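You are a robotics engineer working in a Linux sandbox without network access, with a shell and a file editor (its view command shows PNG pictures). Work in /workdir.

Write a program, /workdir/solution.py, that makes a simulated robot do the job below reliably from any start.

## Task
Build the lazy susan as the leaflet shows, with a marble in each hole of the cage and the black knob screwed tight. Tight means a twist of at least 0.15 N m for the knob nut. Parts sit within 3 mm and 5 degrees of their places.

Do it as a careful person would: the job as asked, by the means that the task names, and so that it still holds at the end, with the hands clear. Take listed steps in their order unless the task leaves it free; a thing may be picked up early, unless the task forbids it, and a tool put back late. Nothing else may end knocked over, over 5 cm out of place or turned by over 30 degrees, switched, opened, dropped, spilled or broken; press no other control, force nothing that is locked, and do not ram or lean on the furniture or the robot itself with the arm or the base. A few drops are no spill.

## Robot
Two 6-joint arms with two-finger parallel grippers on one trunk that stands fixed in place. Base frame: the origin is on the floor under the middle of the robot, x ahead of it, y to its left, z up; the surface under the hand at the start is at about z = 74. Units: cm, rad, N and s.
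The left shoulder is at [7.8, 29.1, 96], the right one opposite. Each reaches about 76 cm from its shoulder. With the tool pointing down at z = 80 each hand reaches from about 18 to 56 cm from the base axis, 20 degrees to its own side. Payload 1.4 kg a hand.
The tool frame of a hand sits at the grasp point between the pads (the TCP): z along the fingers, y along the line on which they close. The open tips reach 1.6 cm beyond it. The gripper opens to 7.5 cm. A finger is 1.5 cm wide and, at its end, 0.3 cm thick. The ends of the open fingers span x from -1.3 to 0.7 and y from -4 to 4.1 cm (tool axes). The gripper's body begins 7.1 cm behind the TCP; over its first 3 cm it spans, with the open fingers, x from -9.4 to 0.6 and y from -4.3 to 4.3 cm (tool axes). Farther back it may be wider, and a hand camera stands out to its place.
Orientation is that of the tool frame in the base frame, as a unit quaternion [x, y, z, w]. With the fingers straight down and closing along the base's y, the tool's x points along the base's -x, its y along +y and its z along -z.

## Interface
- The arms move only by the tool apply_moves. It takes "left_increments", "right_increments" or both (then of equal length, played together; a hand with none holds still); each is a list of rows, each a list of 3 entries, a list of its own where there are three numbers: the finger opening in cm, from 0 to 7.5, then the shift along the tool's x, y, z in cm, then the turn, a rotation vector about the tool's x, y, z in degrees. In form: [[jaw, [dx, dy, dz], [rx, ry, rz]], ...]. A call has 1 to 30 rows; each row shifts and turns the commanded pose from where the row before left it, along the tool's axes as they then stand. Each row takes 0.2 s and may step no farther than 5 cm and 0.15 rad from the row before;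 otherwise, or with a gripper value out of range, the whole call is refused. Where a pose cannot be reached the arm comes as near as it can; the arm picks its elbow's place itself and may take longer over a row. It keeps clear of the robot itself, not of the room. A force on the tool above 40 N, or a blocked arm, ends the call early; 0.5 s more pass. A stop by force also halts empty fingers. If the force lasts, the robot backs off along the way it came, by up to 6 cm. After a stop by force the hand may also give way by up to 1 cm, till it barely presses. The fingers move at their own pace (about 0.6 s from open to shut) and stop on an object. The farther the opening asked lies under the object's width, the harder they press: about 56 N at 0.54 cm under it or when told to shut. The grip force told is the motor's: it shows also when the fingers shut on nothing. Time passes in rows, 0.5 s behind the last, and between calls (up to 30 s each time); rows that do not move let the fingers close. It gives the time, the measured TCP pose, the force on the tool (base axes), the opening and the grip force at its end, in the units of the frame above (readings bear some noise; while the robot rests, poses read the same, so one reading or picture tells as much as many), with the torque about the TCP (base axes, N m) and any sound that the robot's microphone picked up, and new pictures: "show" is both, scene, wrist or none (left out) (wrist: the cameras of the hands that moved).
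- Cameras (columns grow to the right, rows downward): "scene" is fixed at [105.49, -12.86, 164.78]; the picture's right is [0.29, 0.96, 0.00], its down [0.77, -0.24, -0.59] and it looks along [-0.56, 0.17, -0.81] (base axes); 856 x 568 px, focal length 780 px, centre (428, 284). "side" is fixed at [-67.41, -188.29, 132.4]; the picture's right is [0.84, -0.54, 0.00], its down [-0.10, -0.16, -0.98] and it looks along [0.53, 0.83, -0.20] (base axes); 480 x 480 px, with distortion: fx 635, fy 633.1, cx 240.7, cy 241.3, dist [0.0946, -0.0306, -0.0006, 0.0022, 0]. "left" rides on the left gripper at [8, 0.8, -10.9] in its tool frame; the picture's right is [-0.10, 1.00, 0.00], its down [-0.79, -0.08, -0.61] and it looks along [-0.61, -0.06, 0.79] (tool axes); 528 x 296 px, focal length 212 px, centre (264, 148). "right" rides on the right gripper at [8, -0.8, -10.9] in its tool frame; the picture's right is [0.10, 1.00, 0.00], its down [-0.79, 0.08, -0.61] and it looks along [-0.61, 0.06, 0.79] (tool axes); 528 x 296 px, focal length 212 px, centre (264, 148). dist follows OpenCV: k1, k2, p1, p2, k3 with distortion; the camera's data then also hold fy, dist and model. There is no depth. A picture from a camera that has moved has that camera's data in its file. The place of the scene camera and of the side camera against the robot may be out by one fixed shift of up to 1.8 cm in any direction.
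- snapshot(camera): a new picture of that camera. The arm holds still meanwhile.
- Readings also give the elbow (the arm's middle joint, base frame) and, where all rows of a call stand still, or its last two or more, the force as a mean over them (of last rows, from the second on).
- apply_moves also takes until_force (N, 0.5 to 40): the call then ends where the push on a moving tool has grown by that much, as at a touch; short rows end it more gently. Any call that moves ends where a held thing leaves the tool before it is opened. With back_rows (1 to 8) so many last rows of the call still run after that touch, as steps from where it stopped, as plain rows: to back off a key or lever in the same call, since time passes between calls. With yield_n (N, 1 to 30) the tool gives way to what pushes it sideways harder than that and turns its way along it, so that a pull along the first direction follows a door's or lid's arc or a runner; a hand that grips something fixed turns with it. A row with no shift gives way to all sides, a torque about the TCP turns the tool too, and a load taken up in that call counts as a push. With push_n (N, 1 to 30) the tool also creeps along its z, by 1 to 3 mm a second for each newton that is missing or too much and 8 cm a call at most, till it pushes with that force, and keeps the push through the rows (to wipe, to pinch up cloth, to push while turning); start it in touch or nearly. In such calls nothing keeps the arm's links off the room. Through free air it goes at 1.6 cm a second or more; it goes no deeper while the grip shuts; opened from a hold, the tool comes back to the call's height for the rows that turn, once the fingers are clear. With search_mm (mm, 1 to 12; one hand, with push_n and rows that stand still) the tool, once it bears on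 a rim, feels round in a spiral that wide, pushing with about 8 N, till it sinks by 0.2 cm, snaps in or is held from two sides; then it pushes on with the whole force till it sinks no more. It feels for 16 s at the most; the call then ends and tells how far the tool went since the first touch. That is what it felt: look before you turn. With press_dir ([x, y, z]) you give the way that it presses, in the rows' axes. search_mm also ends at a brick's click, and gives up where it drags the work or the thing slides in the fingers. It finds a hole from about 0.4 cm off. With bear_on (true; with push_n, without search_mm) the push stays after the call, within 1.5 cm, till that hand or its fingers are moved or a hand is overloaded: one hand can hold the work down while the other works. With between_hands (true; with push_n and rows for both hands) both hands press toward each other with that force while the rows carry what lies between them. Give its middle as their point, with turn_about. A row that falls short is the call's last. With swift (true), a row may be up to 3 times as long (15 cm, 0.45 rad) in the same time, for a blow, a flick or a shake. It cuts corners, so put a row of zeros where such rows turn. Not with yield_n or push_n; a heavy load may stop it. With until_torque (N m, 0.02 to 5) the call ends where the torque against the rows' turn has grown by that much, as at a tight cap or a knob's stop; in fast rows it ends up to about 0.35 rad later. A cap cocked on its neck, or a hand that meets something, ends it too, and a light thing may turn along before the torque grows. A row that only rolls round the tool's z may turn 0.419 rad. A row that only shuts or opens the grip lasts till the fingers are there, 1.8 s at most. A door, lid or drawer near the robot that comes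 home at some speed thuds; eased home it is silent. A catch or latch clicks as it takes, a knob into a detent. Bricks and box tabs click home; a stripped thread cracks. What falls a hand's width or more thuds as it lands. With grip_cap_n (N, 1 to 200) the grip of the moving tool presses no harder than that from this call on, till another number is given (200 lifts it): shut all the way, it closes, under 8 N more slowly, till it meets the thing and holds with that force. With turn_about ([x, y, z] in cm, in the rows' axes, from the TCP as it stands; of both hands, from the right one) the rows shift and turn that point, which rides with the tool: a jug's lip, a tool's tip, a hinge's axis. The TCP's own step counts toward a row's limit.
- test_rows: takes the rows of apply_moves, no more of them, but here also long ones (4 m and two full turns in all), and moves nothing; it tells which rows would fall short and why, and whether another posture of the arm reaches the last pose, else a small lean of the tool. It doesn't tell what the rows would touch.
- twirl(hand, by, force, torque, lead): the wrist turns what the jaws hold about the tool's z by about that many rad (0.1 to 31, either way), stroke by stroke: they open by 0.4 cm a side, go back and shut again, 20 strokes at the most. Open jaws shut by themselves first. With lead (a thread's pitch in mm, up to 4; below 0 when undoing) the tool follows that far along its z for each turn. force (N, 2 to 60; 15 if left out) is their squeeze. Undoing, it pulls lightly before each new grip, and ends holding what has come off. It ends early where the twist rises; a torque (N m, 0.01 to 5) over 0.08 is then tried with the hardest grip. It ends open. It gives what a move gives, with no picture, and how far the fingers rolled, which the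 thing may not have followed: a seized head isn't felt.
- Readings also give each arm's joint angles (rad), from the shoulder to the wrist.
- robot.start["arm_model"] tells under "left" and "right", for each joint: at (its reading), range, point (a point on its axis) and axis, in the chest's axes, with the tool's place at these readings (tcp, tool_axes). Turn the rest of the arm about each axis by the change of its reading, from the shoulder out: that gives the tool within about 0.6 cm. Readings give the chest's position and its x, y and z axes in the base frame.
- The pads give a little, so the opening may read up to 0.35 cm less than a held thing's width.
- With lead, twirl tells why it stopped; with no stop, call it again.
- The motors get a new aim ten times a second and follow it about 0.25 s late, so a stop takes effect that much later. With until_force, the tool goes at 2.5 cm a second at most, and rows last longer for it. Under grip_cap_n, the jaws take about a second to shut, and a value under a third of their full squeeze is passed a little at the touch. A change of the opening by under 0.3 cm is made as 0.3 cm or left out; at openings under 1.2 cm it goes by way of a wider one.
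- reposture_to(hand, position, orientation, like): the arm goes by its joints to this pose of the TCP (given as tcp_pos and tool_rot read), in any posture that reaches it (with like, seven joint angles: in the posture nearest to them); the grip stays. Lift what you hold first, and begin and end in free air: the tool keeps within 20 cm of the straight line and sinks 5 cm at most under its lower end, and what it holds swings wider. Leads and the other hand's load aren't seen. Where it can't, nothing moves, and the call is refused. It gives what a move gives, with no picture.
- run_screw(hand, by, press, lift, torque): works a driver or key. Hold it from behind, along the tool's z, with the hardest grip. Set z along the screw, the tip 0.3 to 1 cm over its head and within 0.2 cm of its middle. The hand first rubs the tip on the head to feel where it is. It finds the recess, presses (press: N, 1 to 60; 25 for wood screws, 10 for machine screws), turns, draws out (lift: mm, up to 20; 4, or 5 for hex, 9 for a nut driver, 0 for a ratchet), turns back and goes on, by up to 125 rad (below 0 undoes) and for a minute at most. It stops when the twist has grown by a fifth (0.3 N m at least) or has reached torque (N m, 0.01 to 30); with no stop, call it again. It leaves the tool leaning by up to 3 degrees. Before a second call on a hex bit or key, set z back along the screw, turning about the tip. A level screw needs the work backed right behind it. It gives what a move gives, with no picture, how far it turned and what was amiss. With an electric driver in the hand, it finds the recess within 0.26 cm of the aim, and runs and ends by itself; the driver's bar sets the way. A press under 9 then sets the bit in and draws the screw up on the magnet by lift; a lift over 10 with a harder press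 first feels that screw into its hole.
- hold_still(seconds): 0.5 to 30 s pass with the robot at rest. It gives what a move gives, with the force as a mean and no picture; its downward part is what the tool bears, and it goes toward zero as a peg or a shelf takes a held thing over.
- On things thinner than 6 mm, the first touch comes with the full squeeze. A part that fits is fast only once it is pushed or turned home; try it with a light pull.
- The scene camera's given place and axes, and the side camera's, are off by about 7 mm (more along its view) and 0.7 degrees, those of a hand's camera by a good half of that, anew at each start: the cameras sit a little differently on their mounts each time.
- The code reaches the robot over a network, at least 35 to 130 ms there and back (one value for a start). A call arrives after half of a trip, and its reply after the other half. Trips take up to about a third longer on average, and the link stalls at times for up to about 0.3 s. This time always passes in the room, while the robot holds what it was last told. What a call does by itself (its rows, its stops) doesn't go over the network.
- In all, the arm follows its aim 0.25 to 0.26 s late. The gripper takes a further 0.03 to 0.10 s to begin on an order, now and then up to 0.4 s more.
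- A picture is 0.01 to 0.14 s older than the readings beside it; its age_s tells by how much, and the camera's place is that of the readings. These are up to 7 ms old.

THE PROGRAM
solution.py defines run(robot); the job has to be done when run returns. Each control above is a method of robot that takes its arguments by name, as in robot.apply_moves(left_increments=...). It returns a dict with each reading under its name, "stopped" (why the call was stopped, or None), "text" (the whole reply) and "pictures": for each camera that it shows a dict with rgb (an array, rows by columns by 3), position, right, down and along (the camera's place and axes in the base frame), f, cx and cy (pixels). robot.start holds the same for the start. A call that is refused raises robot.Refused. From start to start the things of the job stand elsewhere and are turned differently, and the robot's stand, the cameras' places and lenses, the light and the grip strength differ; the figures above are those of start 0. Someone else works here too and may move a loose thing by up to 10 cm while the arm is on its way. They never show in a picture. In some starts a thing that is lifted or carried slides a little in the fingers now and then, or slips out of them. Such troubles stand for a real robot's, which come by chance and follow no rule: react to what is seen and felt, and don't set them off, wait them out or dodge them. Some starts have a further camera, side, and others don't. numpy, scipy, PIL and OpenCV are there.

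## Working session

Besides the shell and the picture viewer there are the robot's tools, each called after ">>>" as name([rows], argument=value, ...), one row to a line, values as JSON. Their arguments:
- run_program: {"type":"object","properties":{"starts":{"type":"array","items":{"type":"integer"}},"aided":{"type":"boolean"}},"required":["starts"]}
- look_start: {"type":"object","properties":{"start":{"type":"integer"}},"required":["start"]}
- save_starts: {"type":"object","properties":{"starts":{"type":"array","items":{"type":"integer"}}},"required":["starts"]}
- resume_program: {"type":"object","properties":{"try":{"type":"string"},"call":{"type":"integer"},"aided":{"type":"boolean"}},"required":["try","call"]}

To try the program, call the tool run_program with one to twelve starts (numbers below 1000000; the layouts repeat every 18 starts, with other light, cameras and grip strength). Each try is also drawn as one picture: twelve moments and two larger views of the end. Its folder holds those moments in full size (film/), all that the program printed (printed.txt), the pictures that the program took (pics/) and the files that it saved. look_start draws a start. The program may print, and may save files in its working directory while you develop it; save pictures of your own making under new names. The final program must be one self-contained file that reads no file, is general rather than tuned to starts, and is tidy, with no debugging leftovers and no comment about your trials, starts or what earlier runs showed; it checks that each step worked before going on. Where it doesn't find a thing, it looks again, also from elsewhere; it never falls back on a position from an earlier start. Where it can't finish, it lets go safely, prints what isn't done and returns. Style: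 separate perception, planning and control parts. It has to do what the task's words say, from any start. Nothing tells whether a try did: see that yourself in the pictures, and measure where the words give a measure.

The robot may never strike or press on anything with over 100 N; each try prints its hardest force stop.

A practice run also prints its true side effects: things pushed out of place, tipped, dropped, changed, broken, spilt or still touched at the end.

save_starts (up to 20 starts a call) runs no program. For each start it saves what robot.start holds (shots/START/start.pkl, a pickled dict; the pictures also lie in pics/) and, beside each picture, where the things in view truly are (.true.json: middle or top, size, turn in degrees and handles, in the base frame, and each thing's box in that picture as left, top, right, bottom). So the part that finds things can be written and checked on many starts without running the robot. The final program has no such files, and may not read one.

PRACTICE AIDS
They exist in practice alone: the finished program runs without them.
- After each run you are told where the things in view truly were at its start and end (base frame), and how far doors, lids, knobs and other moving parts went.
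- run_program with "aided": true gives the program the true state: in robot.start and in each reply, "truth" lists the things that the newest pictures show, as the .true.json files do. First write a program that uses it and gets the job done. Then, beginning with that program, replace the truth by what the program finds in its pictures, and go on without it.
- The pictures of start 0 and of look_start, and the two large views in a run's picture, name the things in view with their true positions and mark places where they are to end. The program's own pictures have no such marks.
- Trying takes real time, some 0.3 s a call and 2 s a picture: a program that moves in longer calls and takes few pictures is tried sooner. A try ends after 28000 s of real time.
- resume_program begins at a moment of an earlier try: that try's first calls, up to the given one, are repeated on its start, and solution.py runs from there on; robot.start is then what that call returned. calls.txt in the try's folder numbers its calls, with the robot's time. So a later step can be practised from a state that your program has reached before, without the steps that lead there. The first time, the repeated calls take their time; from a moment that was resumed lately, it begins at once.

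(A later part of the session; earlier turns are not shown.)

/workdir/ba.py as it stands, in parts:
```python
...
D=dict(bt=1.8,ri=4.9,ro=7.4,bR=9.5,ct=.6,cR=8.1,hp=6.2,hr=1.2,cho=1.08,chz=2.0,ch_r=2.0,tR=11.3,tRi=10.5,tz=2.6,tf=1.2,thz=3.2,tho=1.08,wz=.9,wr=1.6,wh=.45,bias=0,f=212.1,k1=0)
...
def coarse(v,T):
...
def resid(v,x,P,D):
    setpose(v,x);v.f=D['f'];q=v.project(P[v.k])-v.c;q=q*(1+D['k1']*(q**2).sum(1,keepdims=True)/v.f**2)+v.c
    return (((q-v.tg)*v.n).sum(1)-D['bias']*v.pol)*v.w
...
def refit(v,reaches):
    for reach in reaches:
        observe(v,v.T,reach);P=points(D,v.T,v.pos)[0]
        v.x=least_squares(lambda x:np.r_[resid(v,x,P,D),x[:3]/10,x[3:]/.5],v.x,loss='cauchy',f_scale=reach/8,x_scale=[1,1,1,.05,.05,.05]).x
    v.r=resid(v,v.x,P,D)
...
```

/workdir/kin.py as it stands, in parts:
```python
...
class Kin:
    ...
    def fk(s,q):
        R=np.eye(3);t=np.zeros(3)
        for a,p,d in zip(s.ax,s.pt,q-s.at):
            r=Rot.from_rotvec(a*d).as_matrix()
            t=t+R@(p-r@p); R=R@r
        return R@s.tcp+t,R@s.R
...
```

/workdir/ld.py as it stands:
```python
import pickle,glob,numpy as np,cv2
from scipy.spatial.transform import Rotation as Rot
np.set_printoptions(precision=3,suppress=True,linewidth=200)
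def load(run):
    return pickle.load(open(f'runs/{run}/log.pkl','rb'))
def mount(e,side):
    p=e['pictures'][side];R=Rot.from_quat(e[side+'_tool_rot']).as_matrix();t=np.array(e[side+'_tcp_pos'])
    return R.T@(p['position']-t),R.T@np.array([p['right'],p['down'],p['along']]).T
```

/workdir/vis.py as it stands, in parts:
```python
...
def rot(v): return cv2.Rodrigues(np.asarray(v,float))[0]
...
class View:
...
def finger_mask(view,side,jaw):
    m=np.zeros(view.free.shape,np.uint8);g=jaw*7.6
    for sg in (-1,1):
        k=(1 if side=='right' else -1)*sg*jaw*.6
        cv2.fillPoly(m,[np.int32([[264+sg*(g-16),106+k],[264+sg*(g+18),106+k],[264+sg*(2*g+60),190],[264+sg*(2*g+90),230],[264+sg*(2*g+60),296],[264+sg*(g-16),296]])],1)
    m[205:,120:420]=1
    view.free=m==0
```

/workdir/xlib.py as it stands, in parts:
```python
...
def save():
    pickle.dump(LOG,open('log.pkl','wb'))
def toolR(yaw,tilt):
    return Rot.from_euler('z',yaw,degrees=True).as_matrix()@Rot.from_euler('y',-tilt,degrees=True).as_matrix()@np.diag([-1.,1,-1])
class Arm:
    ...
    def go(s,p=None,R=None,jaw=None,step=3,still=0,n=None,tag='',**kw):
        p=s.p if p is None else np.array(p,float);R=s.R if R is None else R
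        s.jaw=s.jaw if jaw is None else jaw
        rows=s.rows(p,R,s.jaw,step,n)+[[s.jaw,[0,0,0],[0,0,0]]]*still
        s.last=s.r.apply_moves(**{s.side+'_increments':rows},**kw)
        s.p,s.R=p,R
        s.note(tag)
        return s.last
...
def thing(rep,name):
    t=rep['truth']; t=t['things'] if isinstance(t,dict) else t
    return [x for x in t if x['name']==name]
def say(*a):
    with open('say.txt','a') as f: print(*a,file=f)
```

View /workdir/v/a.png

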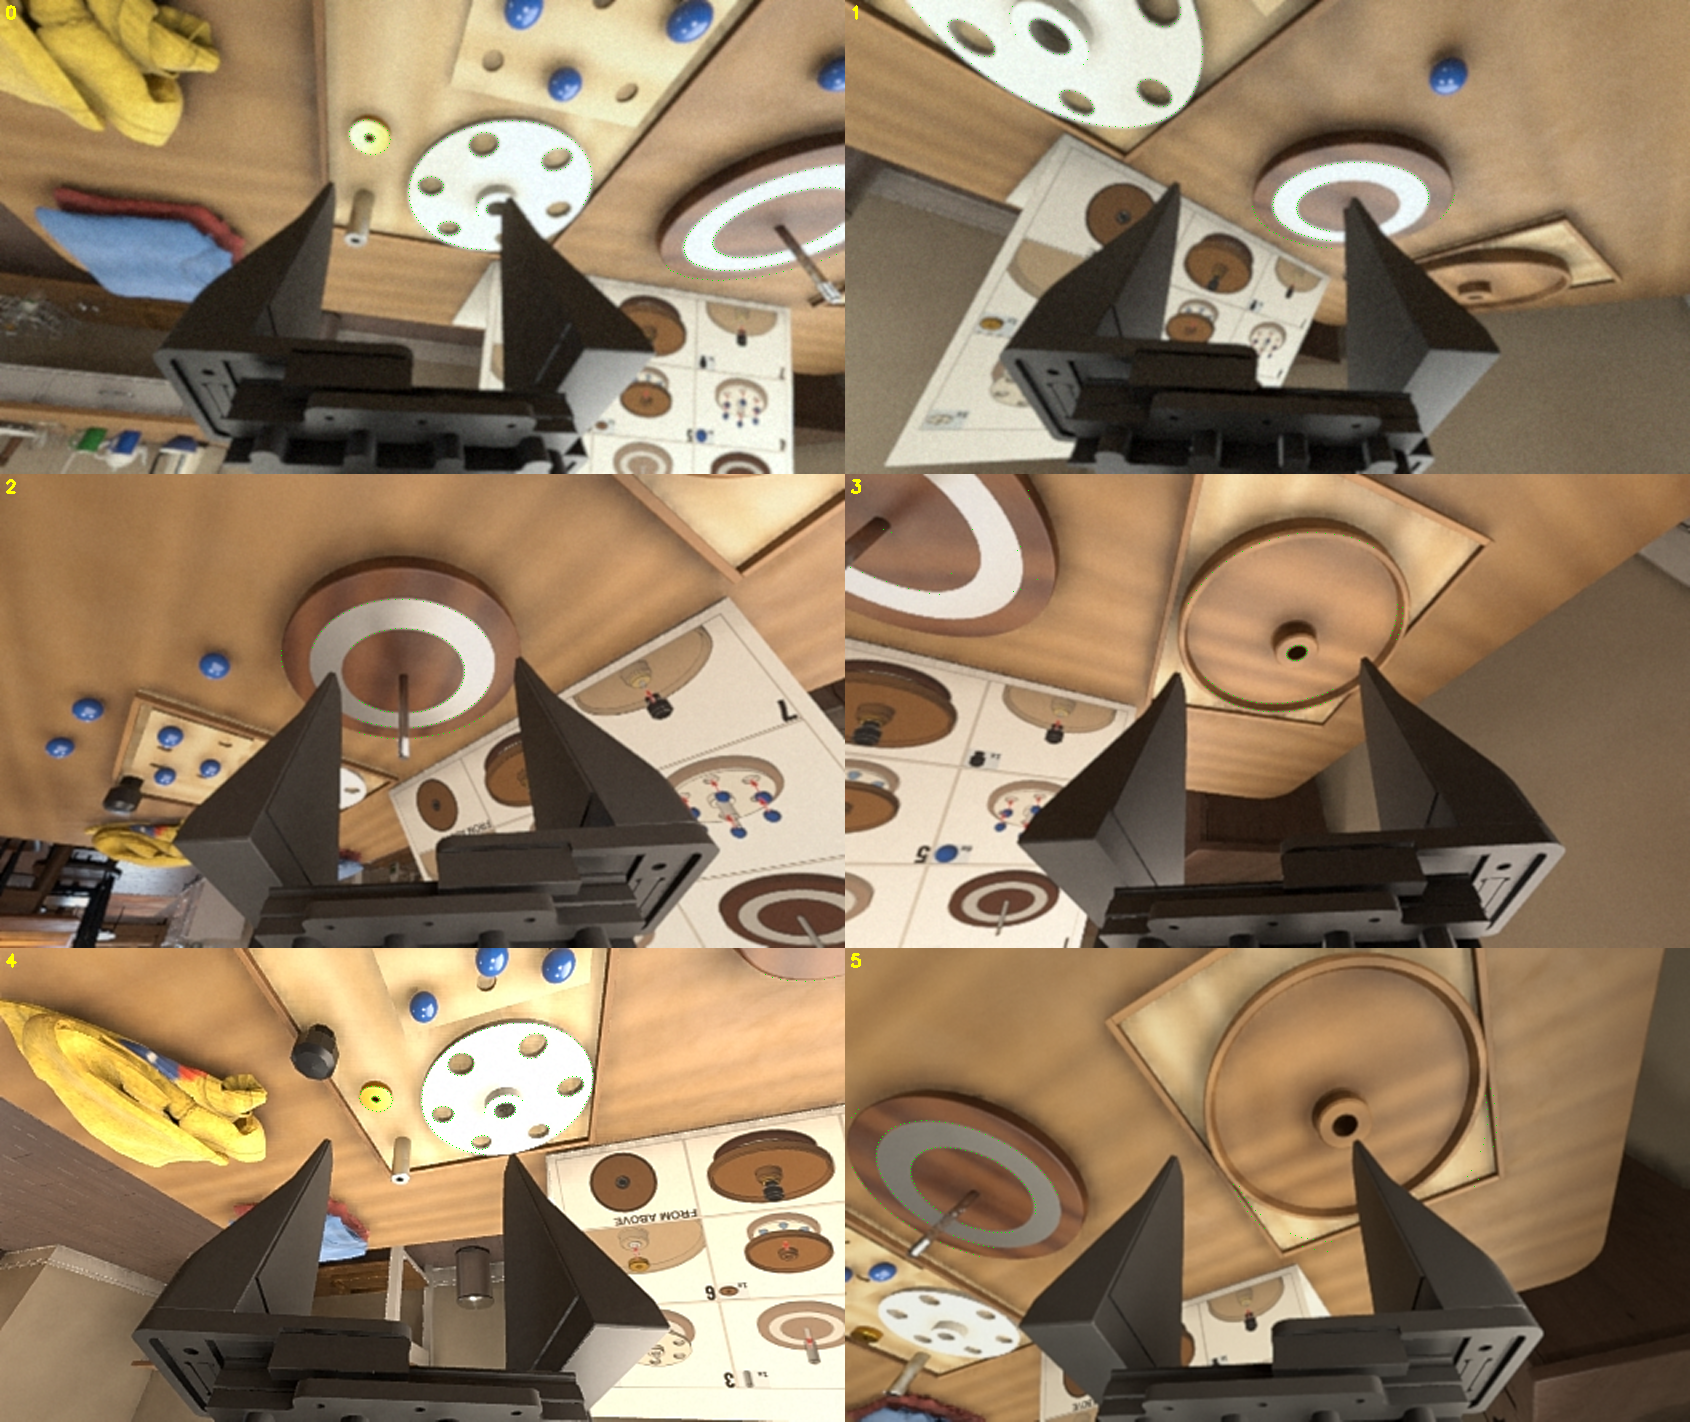

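```bash
cd /workdir; cat > ba2.py <<'E'
from ba import *
D.update(pickle.load(open('ba.pkl','rb'))[0]);D.update(f=212.1,k1=0,bt=2.0,ct=.78,ri=5,ro=7.4,hp=6.2)
import ba
oldp=ba.points
def pts(D,T,eye,only=None):
    P,Tt,O,W,V,N=oldp(D,T,eye,only);return P,Tt,O,W,V&np.isin(N,['ri','ro','cR','hr','cho']),N
ba.points=pts
out=[]
for run in sys.argv[1:]:
  L=load(run);T={x['name']:np.array(x['centre']) for x in L[0]['truth']}
  for e in L:
    if e['tag']!='pic': continue
    v=View(e['pictures'][e['side']]);v.e=e;v.T=T;finger_mask(v,e['side'],7.5);v.pos0=v.pos.copy();v.axes0=v.axes.copy()
    try:
        v.x=coarse(v,T);refit(v,(6,4,3,2))
    except Exception as ex: continue
    if len(v.r)<90: continue
    P=pts(D,T,v.pos)[0];r=resid(v,v.x,P,D)
    J=np.array([(resid(v,v.x+1e-4*d,P,D)-r)/1e-4 for d in np.eye(6)]).T;w=1/(1+(r/.3)**2)
    out.append(dict(run=run,side=e['side'],q=np.array(e[e['side']+'_joint angles'])[[0,1,3,4,5,6]],x=v.x,pos0=v.pos0,axes0=v.axes0,med=np.median(abs(r)),H=J.T@(w[:,None]*J)/.3**2,F=e[e['side']+'_ft_force'],Tq=e[e['side']+'_torque'],model=L[0]['arm_model'][e['side']],n=len(r),cage='cR' in v.names))
pickle.dump(out,open('ba2.pkl','wb'))
for o in out[:50:2]: print(o['side'],o['q'],o['x'][:3],np.degrees(o['x'][3:]),round(o['med'],2),o['n'],o['cage'])
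E
python3 ba2.py 003_start0 003_start10
cat > ba3.py <<'E'
from ld import *
from vis import rot
from kin import Kin
from scipy.optimize import least_squares
out=pickle.load(open('ba2.pkl','rb'))
def chain(K,q):
    R=np.eye(3);t=np.zeros(3);A=[];P=[]
    for a,p,d in zip(K.ax,K.pt,q-K.at):
        A.append(R@a);P.append(R@p+t);r=rot(a*d);t=t+R@(p-r@p);R=R@r
    return np.array(A),np.array(P),R@K.tcp+t,R@K.R
def grav(K,q):
    A,P,tcp,R=chain(K,q)
    com=[(P[1]+P[2])/2,(P[2]+P[3])/2,P[4],P[5]+4*R[:,2]];m=[1.4,1.0,.5,.9];first=[1,2,3,5]
    return np.array([sum(mm*A[j]@np.cross(c-P[j],[0,0,-9.81]) for c,mm,f in zip(com,m,first) if f>=j) for j in range(6)])/100
for run in sorted({o['run'] for o in out}):
  for side in ('right','left'):
    O=[o for o in out if o['run']==run and o['side']==side and o['med']<.2]
    K=Kin(O[0]['model'],np.array([0,0,96.]))
    for o in O:
        A,P,tcp,R=chain(K,o['q']);o['g']=grav(K,o['q'])
        tau=np.array([a@(np.cross(tcp-p,o['F'])/100+o['Tq']) for a,p in zip(A,P)]);o['tau']=tau
        w,V=np.linalg.eigh(np.linalg.inv(np.linalg.inv(o['H']+1e-3*np.eye(6))+np.diag([.03]*3+[.001]*3)**2));o['S']=(V*np.sqrt(w)).T
    def pred(o,p,mode):
        dq=p[:6].copy()
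        if 'g' in mode: dq+=p[12:18]*o['g']
        if 'f' in mode: dq+=p[18:24]*o['tau']
        if 's' in mode: dq+=p[24:30]*np.sin(o['q']-K.at)+p[30:36]*(np.cos(o['q']-K.at)-1)
        if 'b' in mode: dq+=p[42:48]*np.tanh(o['g']/.1)
        a,Ra=K.fk(o['q']);b,Rb=K.fk(o['q']+dq)
        c=Ra.T@(o['pos0']-a)+p[6:9];A=Rb@rot(p[9:12])@Ra.T
        pos=b+Rb@c
        if 'w' in mode: pos=rot(p[39:42])@(pos-K.pt[0])+K.pt[0]+p[36:39];A=rot(p[39:42])@A
        return np.r_[pos-o['pos0'],Rot.from_matrix(A).as_rotvec()]
    sig=np.r_[[.05]*6,[.4]*3,[.01]*3,[.03]*6,[.02]*6,[.03]*12,[.3]*3,[.01]*3,[.02]*6]
    for mode in ('','g','gf','gs','gw','gb','gfswb'):
        r=least_squares(lambda p:np.r_[np.concatenate([o['S']@(pred(o,p,mode)-o['x']) for o in O]),p/sig],np.zeros(48),x_scale=sig,loss='soft_l1',f_scale=2,max_nfev=12)
        e=np.array([pred(o,r.x,mode)-o['x'] for o in O]);rr=r.fun[:-48]
        print(run,side,len(O),mode.ljust(5),'rms',round(np.sqrt(np.mean(rr**2)),2),'z',np.median(abs(e[:,2])).round(3),'tilt',np.degrees(np.median(abs(e[:,3:5]),0)),'dq',np.degrees(r.x[:6]).round(1),'mnt',r.x[6:9].round(2),np.degrees(r.x[9:12]).round(1), 'g',np.degrees(r.x[12:18]).round(2) if mode=='g' else '')
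    print('   f',np.degrees(r.x[18:24]),'s',np.degrees(r.x[24:36]).round(1),'w',r.x[36:42])
E
time python3 ba3.py
```

```text
right [-0.073  0.71   1.22   0.972  1.531 -0.187] [-0.277  0.453  0.511] [-1.301 -0.496 -0.746] 0.09 285 True
right [0.204 0.73  1.033 1.211 1.737 0.78 ] [-0.048  0.385  0.206] [-1.178 -1.314 -0.826] 0.14 285 True
right [0.009 0.494 1.367 0.991 1.66  0.281] [-0.157  0.446  0.349] [-1.177 -0.795 -0.96 ] 0.1 290 True
right [-0.093  0.627  1.262  1.096  1.592  0.173] [-0.176  0.568  0.294] [-1.29  -0.644 -0.542] 0.1 219 True
right [-0.225  0.712  1.157  0.972  1.229 -0.848] [-0.435  0.11   0.806] [-1.416  0.278 -0.986] 0.12 203 True
right [0.19  0.885 0.955 1.061 1.698 0.503] [-0.159  0.364  0.253] [-1.072 -1.116 -0.812] 0.11 283 True
right [0.311 0.792 1.051 1.056 1.744 0.625] [-0.242  0.515  0.188] [-0.977 -1.322 -0.572] 0.09 301 True
right [ 0.164  0.937  0.86   1.34   1.578 -0.829] [-0.253  0.588  0.761] [-1.682 -0.959 -0.257] 0.1 186 True
right [-0.216  0.539  1.613  0.531  1.211 -0.616] [-0.611  0.201  0.634] [-1.003  0.138 -1.148] 0.17 200 True
right [ 0.372  0.829  0.911  1.187  1.222 -1.037] [-0.017 -0.172  0.758] [-1.898 -0.903 -0.134] 0.1 150 False
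right [ 0.243  0.654  1.405  0.665  1.339 -0.487] [-0.545  0.277  0.465] [-1.402 -0.582 -0.911] 0.12 247 True
right [0.812 0.871 1.014 0.92  1.923 0.81 ] [-0.456  0.456 -0.127] [-0.584 -1.85  -0.645] 0.1 368 True
right [ 0.244  0.75   1.213  0.806  1.244 -0.7  ] [-0.501  0.184  0.668] [-1.68  -0.534 -0.717] 0.11 190 True
right [ 0.456  0.536  1.571  0.641  1.326 -0.546] [-0.535  0.114  0.592] [-1.54  -0.953 -0.841] 0.07 149 True
right [ 0.3    0.524  1.536  0.644  1.18  -0.691] [-0.64  -0.069  0.614] [-1.636 -0.636 -1.225] 0.1 173 True
right [0.606 0.634 1.401 0.724 1.613 0.101] [-0.511  0.326  0.223] [-1.055 -1.456 -0.984] 0.1 265 True
right [0.417 0.873 1.004 0.834 1.585 0.038] [-0.411  0.32   0.303] [-0.939 -1.08  -1.014] 0.12 281 True
right [ 0.686  0.768  1.159  0.902  1.515 -0.162] [-0.374 -0.09   0.272] [-1.033 -1.426  0.181] 0.08 125 False
left [ 0.513  0.646  1.141  1.     1.541 -0.077] [ 0.808 -0.376  0.439] [4.273 3.453 0.24 ] 0.04 155 False
left [0.668 0.941 0.812 1.018 1.702 0.351] [ 1.21  -1.327  0.174] [5.006 3.438 4.262] 0.07 202 True
left [0.74  0.846 0.848 1.208 1.592 0.106] [ 1.512 -0.257  0.388] [ 5.022  2.732 -0.506] 0.05 113 False
left [0.545 0.466 1.632 0.621 1.606 0.066] [ 0.837 -0.395  0.333] [ 4.688  3.466 -0.05 ] 0.04 144 False
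left [ 0.471  0.787  1.108  0.897  1.37  -0.506] [ 0.542 -0.396  0.269] [3.697 3.163 0.383] 0.06 141 False
left [ 0.356  0.712  1.206  0.831  1.384 -0.436] [ 0.321 -0.388  0.298] [3.533 3.571 0.144] 0.06 144 False
left [0.892 0.757 1.223 0.815 2.028 0.906] [-0.003  1.188  2.209] [1.181 3.806 0.794] 0.33 146 True
003_start0 right 36       rms 2.28 z 0.07 tilt [0.194 0.109] dq [ 0.6 -0.5  1.3 -1.4  2.   0.9] mnt [-0.02  0.04 -0.63] [-0.2  0.2 -0. ] g 
003_start0 right 36 g     rms 2.2 z 0.06 tilt [0.201 0.083] dq [ 0.6 -0.8 -0.4 -1.1  1.9  1. ] mnt [-0.01  0.03 -0.42] [-0.2 -0.1 -0.1] g [ 0.    0.01  0.27  0.29  1.17 -0.  ]
003_start0 right 36 gf    rms 2.09 z 0.067 tilt [0.174 0.072] dq [ 0.6 -1.1  0.  -1.1  2.   1. ] mnt [ 0.01  0.04 -0.36] [-0.2  0.  -0.1] g 
003_start0 right 36 gs    rms 2.17 z 0.062 tilt [0.185 0.065] dq [ 0.7 -1.2 -0.4 -0.6  1.9  0.9] mnt [ 0.07  0.05 -0.21] [-0.1 -0.1  0. ] g 
003_start0 right 36 gw    rms 1.5 z 0.03 tilt [0.046 0.045] dq [ 0.4  0.8 -0.8 -1.4  1.7  0.9] mnt [-0.14  0.01 -0.63] [-0.3  0.1 -0. ] g 
003_start0 right 36 gb    rms 2.2 z 0.06 tilt [0.204 0.081] dq [ 0.6 -0.7 -0.4 -0.4  1.9  1. ] mnt [-0.01  0.03 -0.42] [-0.2 -0.  -0.1] g 
003_start0 right 36 gfswb rms 1.52 z 0.039 tilt [0.068 0.059] dq [ 0.5 -0.5 -0.  -0.7  1.7  0.9] mnt [ 0.    0.02 -0.27] [-0.2 -0.   0. ] g 
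   f [-0.026  0.024 -0.047  0.035  0.455  0.119] s [-0.1  0.1  0.1 -0.3 -0.6  0.  -0.2 -0.1  0.1 -0.1 -0.4 -0.1] w [-0.015  0.076  0.003 -0.002 -0.013  0.   ]
003_start0 left 13       rms 8.43 z 0.182 tilt [0.157 0.112] dq [-0.4  3.8 -2.3  3.1  0.6 -1.9] mnt [-1.26 -0.1  -1.17] [-0.8  0.7  0.1] g 
003_start0 left 13 g     rms 10.15 z 0.987 tilt [0.882 1.635] dq [ 0.   1.2 -0.1  2.   1.4 -1.1] mnt [-0.24  0.04 -0.  ] [-0.1  0.1  0. ] g [-0.    0.15 -0.39  0.55 -0.16 -0.  ]
003_start0 left 13 gf    rms 7.89 z 0.158 tilt [0.118 0.22 ] dq [-0.3  4.8 -0.2  2.9  0.7 -1.5] mnt [-1.   -0.07 -0.62] [-0.7  0.6  0.1] g 
003_start0 left 13 gs    rms 7.57 z 0.613 tilt [0.59  1.007] dq [-0.   1.3 -0.2  3.3  1.3 -1.2] mnt [-0.33  0.06 -0.03] [-0.1  0.1  0. ] g 
003_start0 left 13 gw    rms 8.38 z 0.478 tilt [0.52  0.647] dq [-0.8  2.5  0.2  2.2  0.6 -2.5] mnt [-0.51 -0.1  -0.22] [-0.4  0.3  0.1] g 
003_start0 left 13 gb    rms 8.32 z 0.136 tilt [0.185 0.283] dq [-0.2  3.8 -0.4  3.1  0.8 -1.6] mnt [-0.96 -0.05 -0.5 ] [-0.7  0.4  0.1] g 
003_start0 left 13 gfswb rms 8.9 z 0.984 tilt [1.042 1.547] dq [-0.1  0.7 -0.1  1.6  1.3 -0.9] mnt [-0.15  0.04 -0.02] [-0.1  0.1  0. ] g 
   f [ 0.263 -0.012 -0.074  0.097  0.026  0.007] s [-0.6 -0.2  0.6 -0.5  0.1  0.1 -0.   0.1  0.1 -0.2  0.   0.1] w [ 0.074 -0.049  0.037  0.001 -0.     0.   ]
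003_start10 right 36       rms 2.52 z 0.06 tilt [0.25  0.155] dq [ 0.  -0.   0.6 -0.4  0.5  2.1] mnt [-0.04 -0.03  0.15] [ 0.1  0.1 -0.1] g 
003_start10 right 36 g     rms 2.5 z 0.055 tilt [0.242 0.149] dq [ 0.   0.2 -0.3 -0.3  0.5  2. ] mnt [-0.06 -0.02  0.16] [ 0.1  0.  -0.1] g [-0.   -0.02  0.18 -0.1   0.6   0.  ]
003_start10 right 36 gf    rms 2.35 z 0.071 tilt [0.232 0.153] dq [ 0.   0.3  0.1 -0.4  0.5  1.9] mnt [-0.04  0.02  0.09] [0.1 0.1 0.1] g 
003_start10 right 36 gs    rms 2.36 z 0.068 tilt [0.221 0.145] dq [ 0.2 -0.3  0.6 -0.2  0.5  2. ] mnt [-0.02 -0.01  0.09] [0.1 0.  0. ] g 
003_start10 right 36 gw    rms 1.87 z 0.054 tilt [0.092 0.11 ] dq [ 0.2  0.3  0.1 -0.4  0.5  2. ] mnt [-0.02  0.02  0.13] [0.1 0.1 0.1] g 
003_start10 right 36 gb    rms 2.5 z 0.056 tilt [0.243 0.148] dq [ 0.   0.2 -0.3 -0.6  0.5  1.9] mnt [-0.06  0.    0.16] [ 0.1  0.  -0. ] g 
003_start10 right 36 gfswb rms 1.76 z 0.049 tilt [0.097 0.118] dq [ 0.1  0.2  0.1 -0.3  0.5  2. ] mnt [-0.02  0.01  0.11] [0.1 0.  0.1] g 
   f [ 0.125  0.001 -0.041  0.027  0.231  0.446] s [ 0.2 -0.1 -0.   0.1 -0.4  0.1  0.1  0.   0.3  0.  -0.   0.1] w [ 0.185 -0.097 -0.066  0.001 -0.01   0.   ]
003_start10 left 18       rms 4.14 z 0.245 tilt [0.219 0.326] dq [-0.2  2.6 -2.2  3.1  3.  -3.6] mnt [-0.48  0.05 -0.3 ] [-0.3  0.4  0.1] g 
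003_start10 left 18 g     rms 3.47 z 0.113 tilt [0.26  0.135] dq [-0.2  5.  -5.2  2.8  3.2 -3.6] mnt [-0.35  0.01 -0.47] [-0.1  0.6  0.1] g [ 0.   -0.21  0.48  0.23 -1.74  0.  ]
003_start10 left 18 gf    rms 3.54 z 0.149 tilt [0.253 0.212] dq [-0.2  4.3 -3.4  2.7  3.3 -3.5] mnt [-0.31  0.05 -0.22] [-0.1  0.3  0.1] g 
003_start10 left 18 gs    rms 1.89 z 0.075 tilt [0.152 0.107] dq [-0.   1.8 -2.4  3.   3.4 -3.7] mnt [-0.26  0.08 -0.45] [-0.2  0.5  0.1] g 
003_start10 left 18 gw    rms 1.57 z 0.066 tilt [0.103 0.157] dq [ 0.1  1.4  0.9  3.3  2.9 -2.6] mnt [0.04 0.04 0.02] [-0.1  0.2  0.1] g 
003_start10 left 18 gb    rms 3.45 z 0.124 tilt [0.267 0.147] dq [-0.2  4.2 -3.2  2.5  3.2 -3.6] mnt [-0.44  0.04 -0.39] [-0.2  0.2  0.1] g 
003_start10 left 18 gfswb rms 2.26 z 0.071 tilt [0.199 0.251] dq [ 0.1  1.8 -0.7  2.8  3.2 -2.5] mnt [-0.09  0.06 -0.1 ] [-0.2  0.1  0.1] g 
   f [ 0.102  0.052 -0.077  0.022  0.051  0.03 ] s [-1.  -0.9  0.3  0.1 -0.1 -0.4 -0.1  0.3  0.3  0.1 -0.3 -0.4] w [ 0.18  -0.156  0.048  0.006 -0.006 -0.   ]/workdir/ba.py:39: RuntimeWarning: Mean of empty slice.
  ctr=uv.mean(0)
numpy/_core/_methods.py:136: RuntimeWarning: invalid value encountered in divide
  ret = um.true_divide(

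real	1m2.634s
user	1m29.043s
sys	0m0.052s
```

```bash
cd /workdir
cat > e3.py <<'E'
def run(robot):
    try:
        R=Arm(robot,'right');L=Arm(robot,'left')
        L.go([25,40,100],toolR(20,0),tag='away')
        O=toolR(30,33)
        R.go([54,-1.5,88],O,tag='above')
        R.go([58.7,1.1,86],O,jaw=4,still=2,tag='above')
        R.go([58.7,1.1,80],O,step=1.5,still=2,tag='at',show='both')
        R.go(jaw=0,still=4,tag='shut',show='both')
        for dz in (.5,.5,1,3):
            R.go(R.p+[0,0,dz],step=.5,still=3,tag='lift',until_force=20)
        R.go(still=3,tag='held',show='both');say(thing(R.last,'turntable base'))
        R.go([38,0,85],step=1.5,still=3,tag='carried',show='both');say(thing(R.last,'turntable base'))
        R.go([38,0,81],step=1,still=3,tag='low')
        for i in range(10):
            R.go(R.p-[0,0,.2],still=3,tag='down')
        R.go(jaw=4,still=3,tag='open',show='both');say(thing(R.last,'turntable base'))
        R.go(R.p+[-3,-2,10],still=3,tag='up',show='both');say(thing(R.last,'turntable base'))
    finally: save()
E
cat xlib.py e3.py > solution.py
```

```text
(no output)
```

>>> run_program(starts=[0], aided=true)

```text
start 0: the program ran to its end; ended at 44 s after 24 calls; force stops 0; side effects: none; picture: runs/004_start0/film.png
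truly, at the start (base frame, cm): turntable base middle [58.5, 1.1, 78.8], turned 116.0 degrees; bush middle [65.5, -37.0, 77.3], turned -90.0 degrees; marble cage middle [62.0, -25.0, 75.6], turned -90.0 degrees; marble middle [39.0, -21.0, 75.1], turned -37.0 degrees; marble middle [50.5, -24.8, 75.9], turned 180.0 degrees; marble middle [46.9, -29.3, 76.2], turned 177.0 degrees; marble middle [46.4, -8.0, 75.1], turned -118.0 degrees; marble middle [45.7, -20.0, 75.9], turned 170.0 degrees; marble middle [37.2, -30.7, 75.1], turned 83.0 degrees; turntable top middle [54.4, 31.0, 76.2], turned -80.0 degrees; thick washer middle [58.0, -37.0, 75.0], turned -90.0 degrees; knob nut middle [44.1, -36.5, 76.6], turned 71.0 degrees; yellow t-shirt middle [51.7, -58.6, 76.3], its own corners (two of the hem, then the upper outer ends) [[53.7, -67.5, 74.2], [59.6, -60.5, 75.5], [60.5, -53.1, 75.1], [41.6, -62.1, 74.1]], the middle of its top edge [55.0, -47.9, 75.4], 24% lying open; turntable tray middle [54.4, 31.0, 74.7], turned -80.0 degrees; marble tray middle [56.5, -28.5, 75.0], turned -90.0 degrees
truly, at the end (base frame, cm): turntable base middle [38.3, -0.3, 78.8], turned 122.0 degrees; bush middle [65.5, -37.0, 77.3], turned -90.0 degrees; marble cage middle [62.0, -25.0, 75.6], turned -90.0 degrees; marble middle [39.0, -21.0, 75.1], turned -37.0 degrees; marble middle [50.5, -24.8, 75.9], turned 180.0 degrees; marble middle [46.9, -29.3, 76.2], turned 177.0 degrees; marble middle [46.4, -8.0, 75.1], turned -118.0 degrees; marble middle [45.7, -20.0, 75.9], turned 170.0 degrees; marble middle [37.2, -30.7, 75.1], turned 83.0 degrees; turntable top middle [54.4, 31.0, 76.2], turned -80.0 degrees; thick washer middle [58.0, -37.0, 75.0], turned -90.0 degrees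; knob nut middle [44.1, -36.5, 76.6], turned 71.0 degrees; marble tray middle [56.5, -28.5, 75.0], turned -90.0 degrees; turntable tray middle [54.4, 31.0, 74.7], turned -80.0 degrees; brown carton back bottom flap middle [38.4, -9.5, 49.1], turned to 0.0 degrees (shut 90.0, open 0.0); brown carton front bottom flap middle [38.4, 5.5, 48.2], turned to 0.0 degrees (shut 90.0, open 0.0)
truly, parts that move: brown carton back wall turns from 90 (shut) to 0 (open) degrees: 178 at the start, 178 to 178 on the way, 178 at the end; brown carton left wall turns from 90 (shut) to 0 (open) degrees: 2 at the start, 2 to 2 on the way, 2 at the end; brown carton back bottom flap turns from 90 (shut) to 0 (open) degrees: 0 at the start, 0 to 0 on the way, 0 at the end; brown carton front bottom flap turns from 90 (shut) to 0 (open) degrees: 0 at the start, 0 to 0 on the way, 0 at the end; brown carton left bottom flap turns from 90 (shut) to 0 (open) degrees: 0 at the start, 0 to 0 on the way, 0 at the end
```

```bash
cd /workdir; cat runs/004*/say.txt
```

```text
away left t 2.4 cmd [ 25.  40. 100.] err [-0.29  0.05  0.  ] rot [0.24 0.62 0.98] F [-4.7, -1.5, -2.5] T [0.02, 0.04, 0.03] w 7.5 0.1 
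above right t 6.6 cmd [54.  -1.5 88. ] err [-0.22 -0.04  0.11] rot [0.31 0.23 0.21] F [-7.8, -4.4, -0.2] T [0.02, 0.07, -0.02] w 7.5 0.1 
above right t 8.1 cmd [58.7  1.1 86. ] err [0.24 0.19 0.25] rot [ 0.47 -0.56 -0.06] F [-8.4, -5.2, 0.8] T [0.06, -0.04, -0.03] w 4.0 0.2 
at right t 9.9 cmd [58.7  1.1 80. ] err [-0.23 -0.06  0.07] rot [-0.01  0.4  -0.1 ] F [1.4, 0.6, 2.4] T [0.04, 0.12, -0.01] w 4.0 0.0 
shut right t 11.9 cmd [58.7  1.1 80. ] err [-0.24 -0.07  0.05] rot [-0.15  0.37 -0.03] F [5.8, 3.4, 3.4] T [0.17, 0.23, 0.05] w 0.75 55.8 
lift right t 13.4 cmd [58.7  1.1 80.5] err [-0.31 -0.05 -0.3 ] rot [-0.18  0.62 -0.15] F [-11.7, -7.1, -3.7] T [0.16, -0.09, -0.04] w 0.74 55.8 
lift right t 14.8 cmd [58.7  1.1 81. ] err [-0.51 -0.23 -0.58] rot [-0.51  1.28 -0.08] F [-10.8, -6.9, -4.0] T [0.14, -0.05, 0.05] w 0.73 56.0 
lift right t 16.4 cmd [58.7  1.1 82. ] err [-0.75 -0.37 -1.12] rot [-0.94  2.03 -0.14] F [-6.7, -3.5, -6.0] T [0.1, -0.08, 0.02] w 0.73 55.6 
lift right t 18.9 cmd [58.7  1.1 85. ] err [-0.76 -0.43 -1.44] rot [-1.18  2.08 -0.19] F [-1.1, -0.6, -8.3] T [0.07, -0.06, -0.03] w 0.74 55.8 
held right t 20.3 cmd [58.7  1.1 85. ] err [-0.75 -0.43 -1.4 ] rot [-1.18  2.08 -0.19] F [-0.7, 0.2, -8.2] T [0.1, -0.06, 0.0] w 0.74 55.8 
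[{'name': 'turntable base', 'centre': [57.9, 0.7, 82.0], 'size': [19.0, 19.0, 9.6], 'yaw': 113.0, 'tilt': 3, 'foot_top_z': [76.6, 87.4]}]
carried right t 24.4 cmd [38.  0. 85.] err [-0.79 -0.7  -1.04] rot [-2.03  2.54  0.58] F [5.3, 4.6, -5.6] T [-0.01, 0.09, 0.06] w 0.74 56.2 
[{'name': 'turntable base', 'centre': [37.2, -0.9, 82.5], 'size': [19.0, 19.0, 9.6], 'yaw': 114.0, 'tilt': 3, 'foot_top_z': [77.0, 88.0]}]
low right t 26.4 cmd [38.  0. 81.] err [-0.81 -0.77 -0.57] rot [-1.67  2.03  0.28] F [0.5, -0.5, -1.3] T [-0.05, 0.12, 0.05] w 0.74 56.1 
down right t 27.8 cmd [38.   0.  80.8] err [-0.81 -0.74 -0.41] rot [-1.68  1.91  0.38] F [-0.6, -1.3, 1.2] T [0.22, 0.18, 0.12] w 0.74 56.3 
down right t 29.2 cmd [38.   0.  80.6] err [-0.68 -0.64 -0.35] rot [-1.55  1.57  0.27] F [-2.2, -4.4, 4.0] T [0.23, 0.44, 0.18] w 0.74 55.6 
down right t 30.6 cmd [38.   0.  80.4] err [-0.55 -0.59 -0.21] rot [-1.36  1.4   0.18] F [-1.1, -2.8, 4.0] T [0.18, 0.4, 0.13] w 0.75 56.5 
down right t 32.1 cmd [38.   0.  80.2] err [-0.4  -0.52 -0.11] rot [-1.13  1.08  0.11] F [-1.7, -5.0, 4.4] T [0.28, 0.41, 0.11] w 0.75 56.6 
down right t 33.5 cmd [38.  0. 80.] err [-0.12 -0.3   0.05] rot [-0.4   0.45 -0.11] F [1.1, -2.9, 5.2] T [0.34, 0.42, 0.12] w 0.75 56.0 
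down right t 34.9 cmd [38.   0.  79.8] err [ 0.16 -0.11  0.17] rot [-0.02 -0.17 -0.42] F [-3.0, -6.3, 7.1] T [0.47, 0.36, 0.1] w 0.76 55.9 
down right t 36.3 cmd [38.   0.  79.6] err [ 0.16 -0.13  0.32] rot [-0.02 -0.17 -0.42] F [-2.4, -5.5, 10.9] T [0.37, 0.39, 0.03] w 0.76 56.5 
down right t 37.8 cmd [38.   0.  79.4] err [ 0.15 -0.12  0.47] rot [-0.02 -0.17 -0.42] F [-1.7, -4.6, 15.7] T [0.41, 0.42, 0.11] w 0.76 55.5 
down right t 39.2 cmd [38.   0.  79.2] err [ 0.14 -0.14  0.62] rot [ 0.01 -0.16 -0.53] F [-4.7, -7.0, 19.8] T [0.42, 0.38, 0.01] w 0.76 56.4 
down right t 40.6 cmd [38.  0. 79.] err [ 0.14 -0.15  0.73] rot [-0.11 -0.3  -0.81] F [-6.1, -7.0, 25.0] T [0.43, 0.3, 0.01] w 0.76 55.8 
open right t 42.3 cmd [38.  0. 79.] err [-0.04 -0.26 -0.01] rot [-0.32  0.24 -0.58] F [-0.1, -0.2, 2.3] T [-0.07, 0.05, -0.08] w 3.96 0.1 
[{'name': 'turntable base', 'centre': [38.3, -0.3, 78.8], 'size': [19.0, 19.0, 9.6], 'yaw': 122.0, 'tilt': 0, 'foot_top_z': [74.0, 83.6]}]
up right t 44.3 cmd [35. -2. 89.] err [-0.12 -0.03 -0.24] rot [0.04 0.01 0.49] F [2.4, 0.8, -2.2] T [0.06, -0.01, 0.05] w 3.96 0.1 
[{'name': 'turntable base', 'centre': [38.3, -0.3, 78.8], 'size': [19.0, 19.0, 9.6], 'yaw': 122.0, 'tilt': 0, 'foot_top_z': [74.0, 83.6]}]
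```

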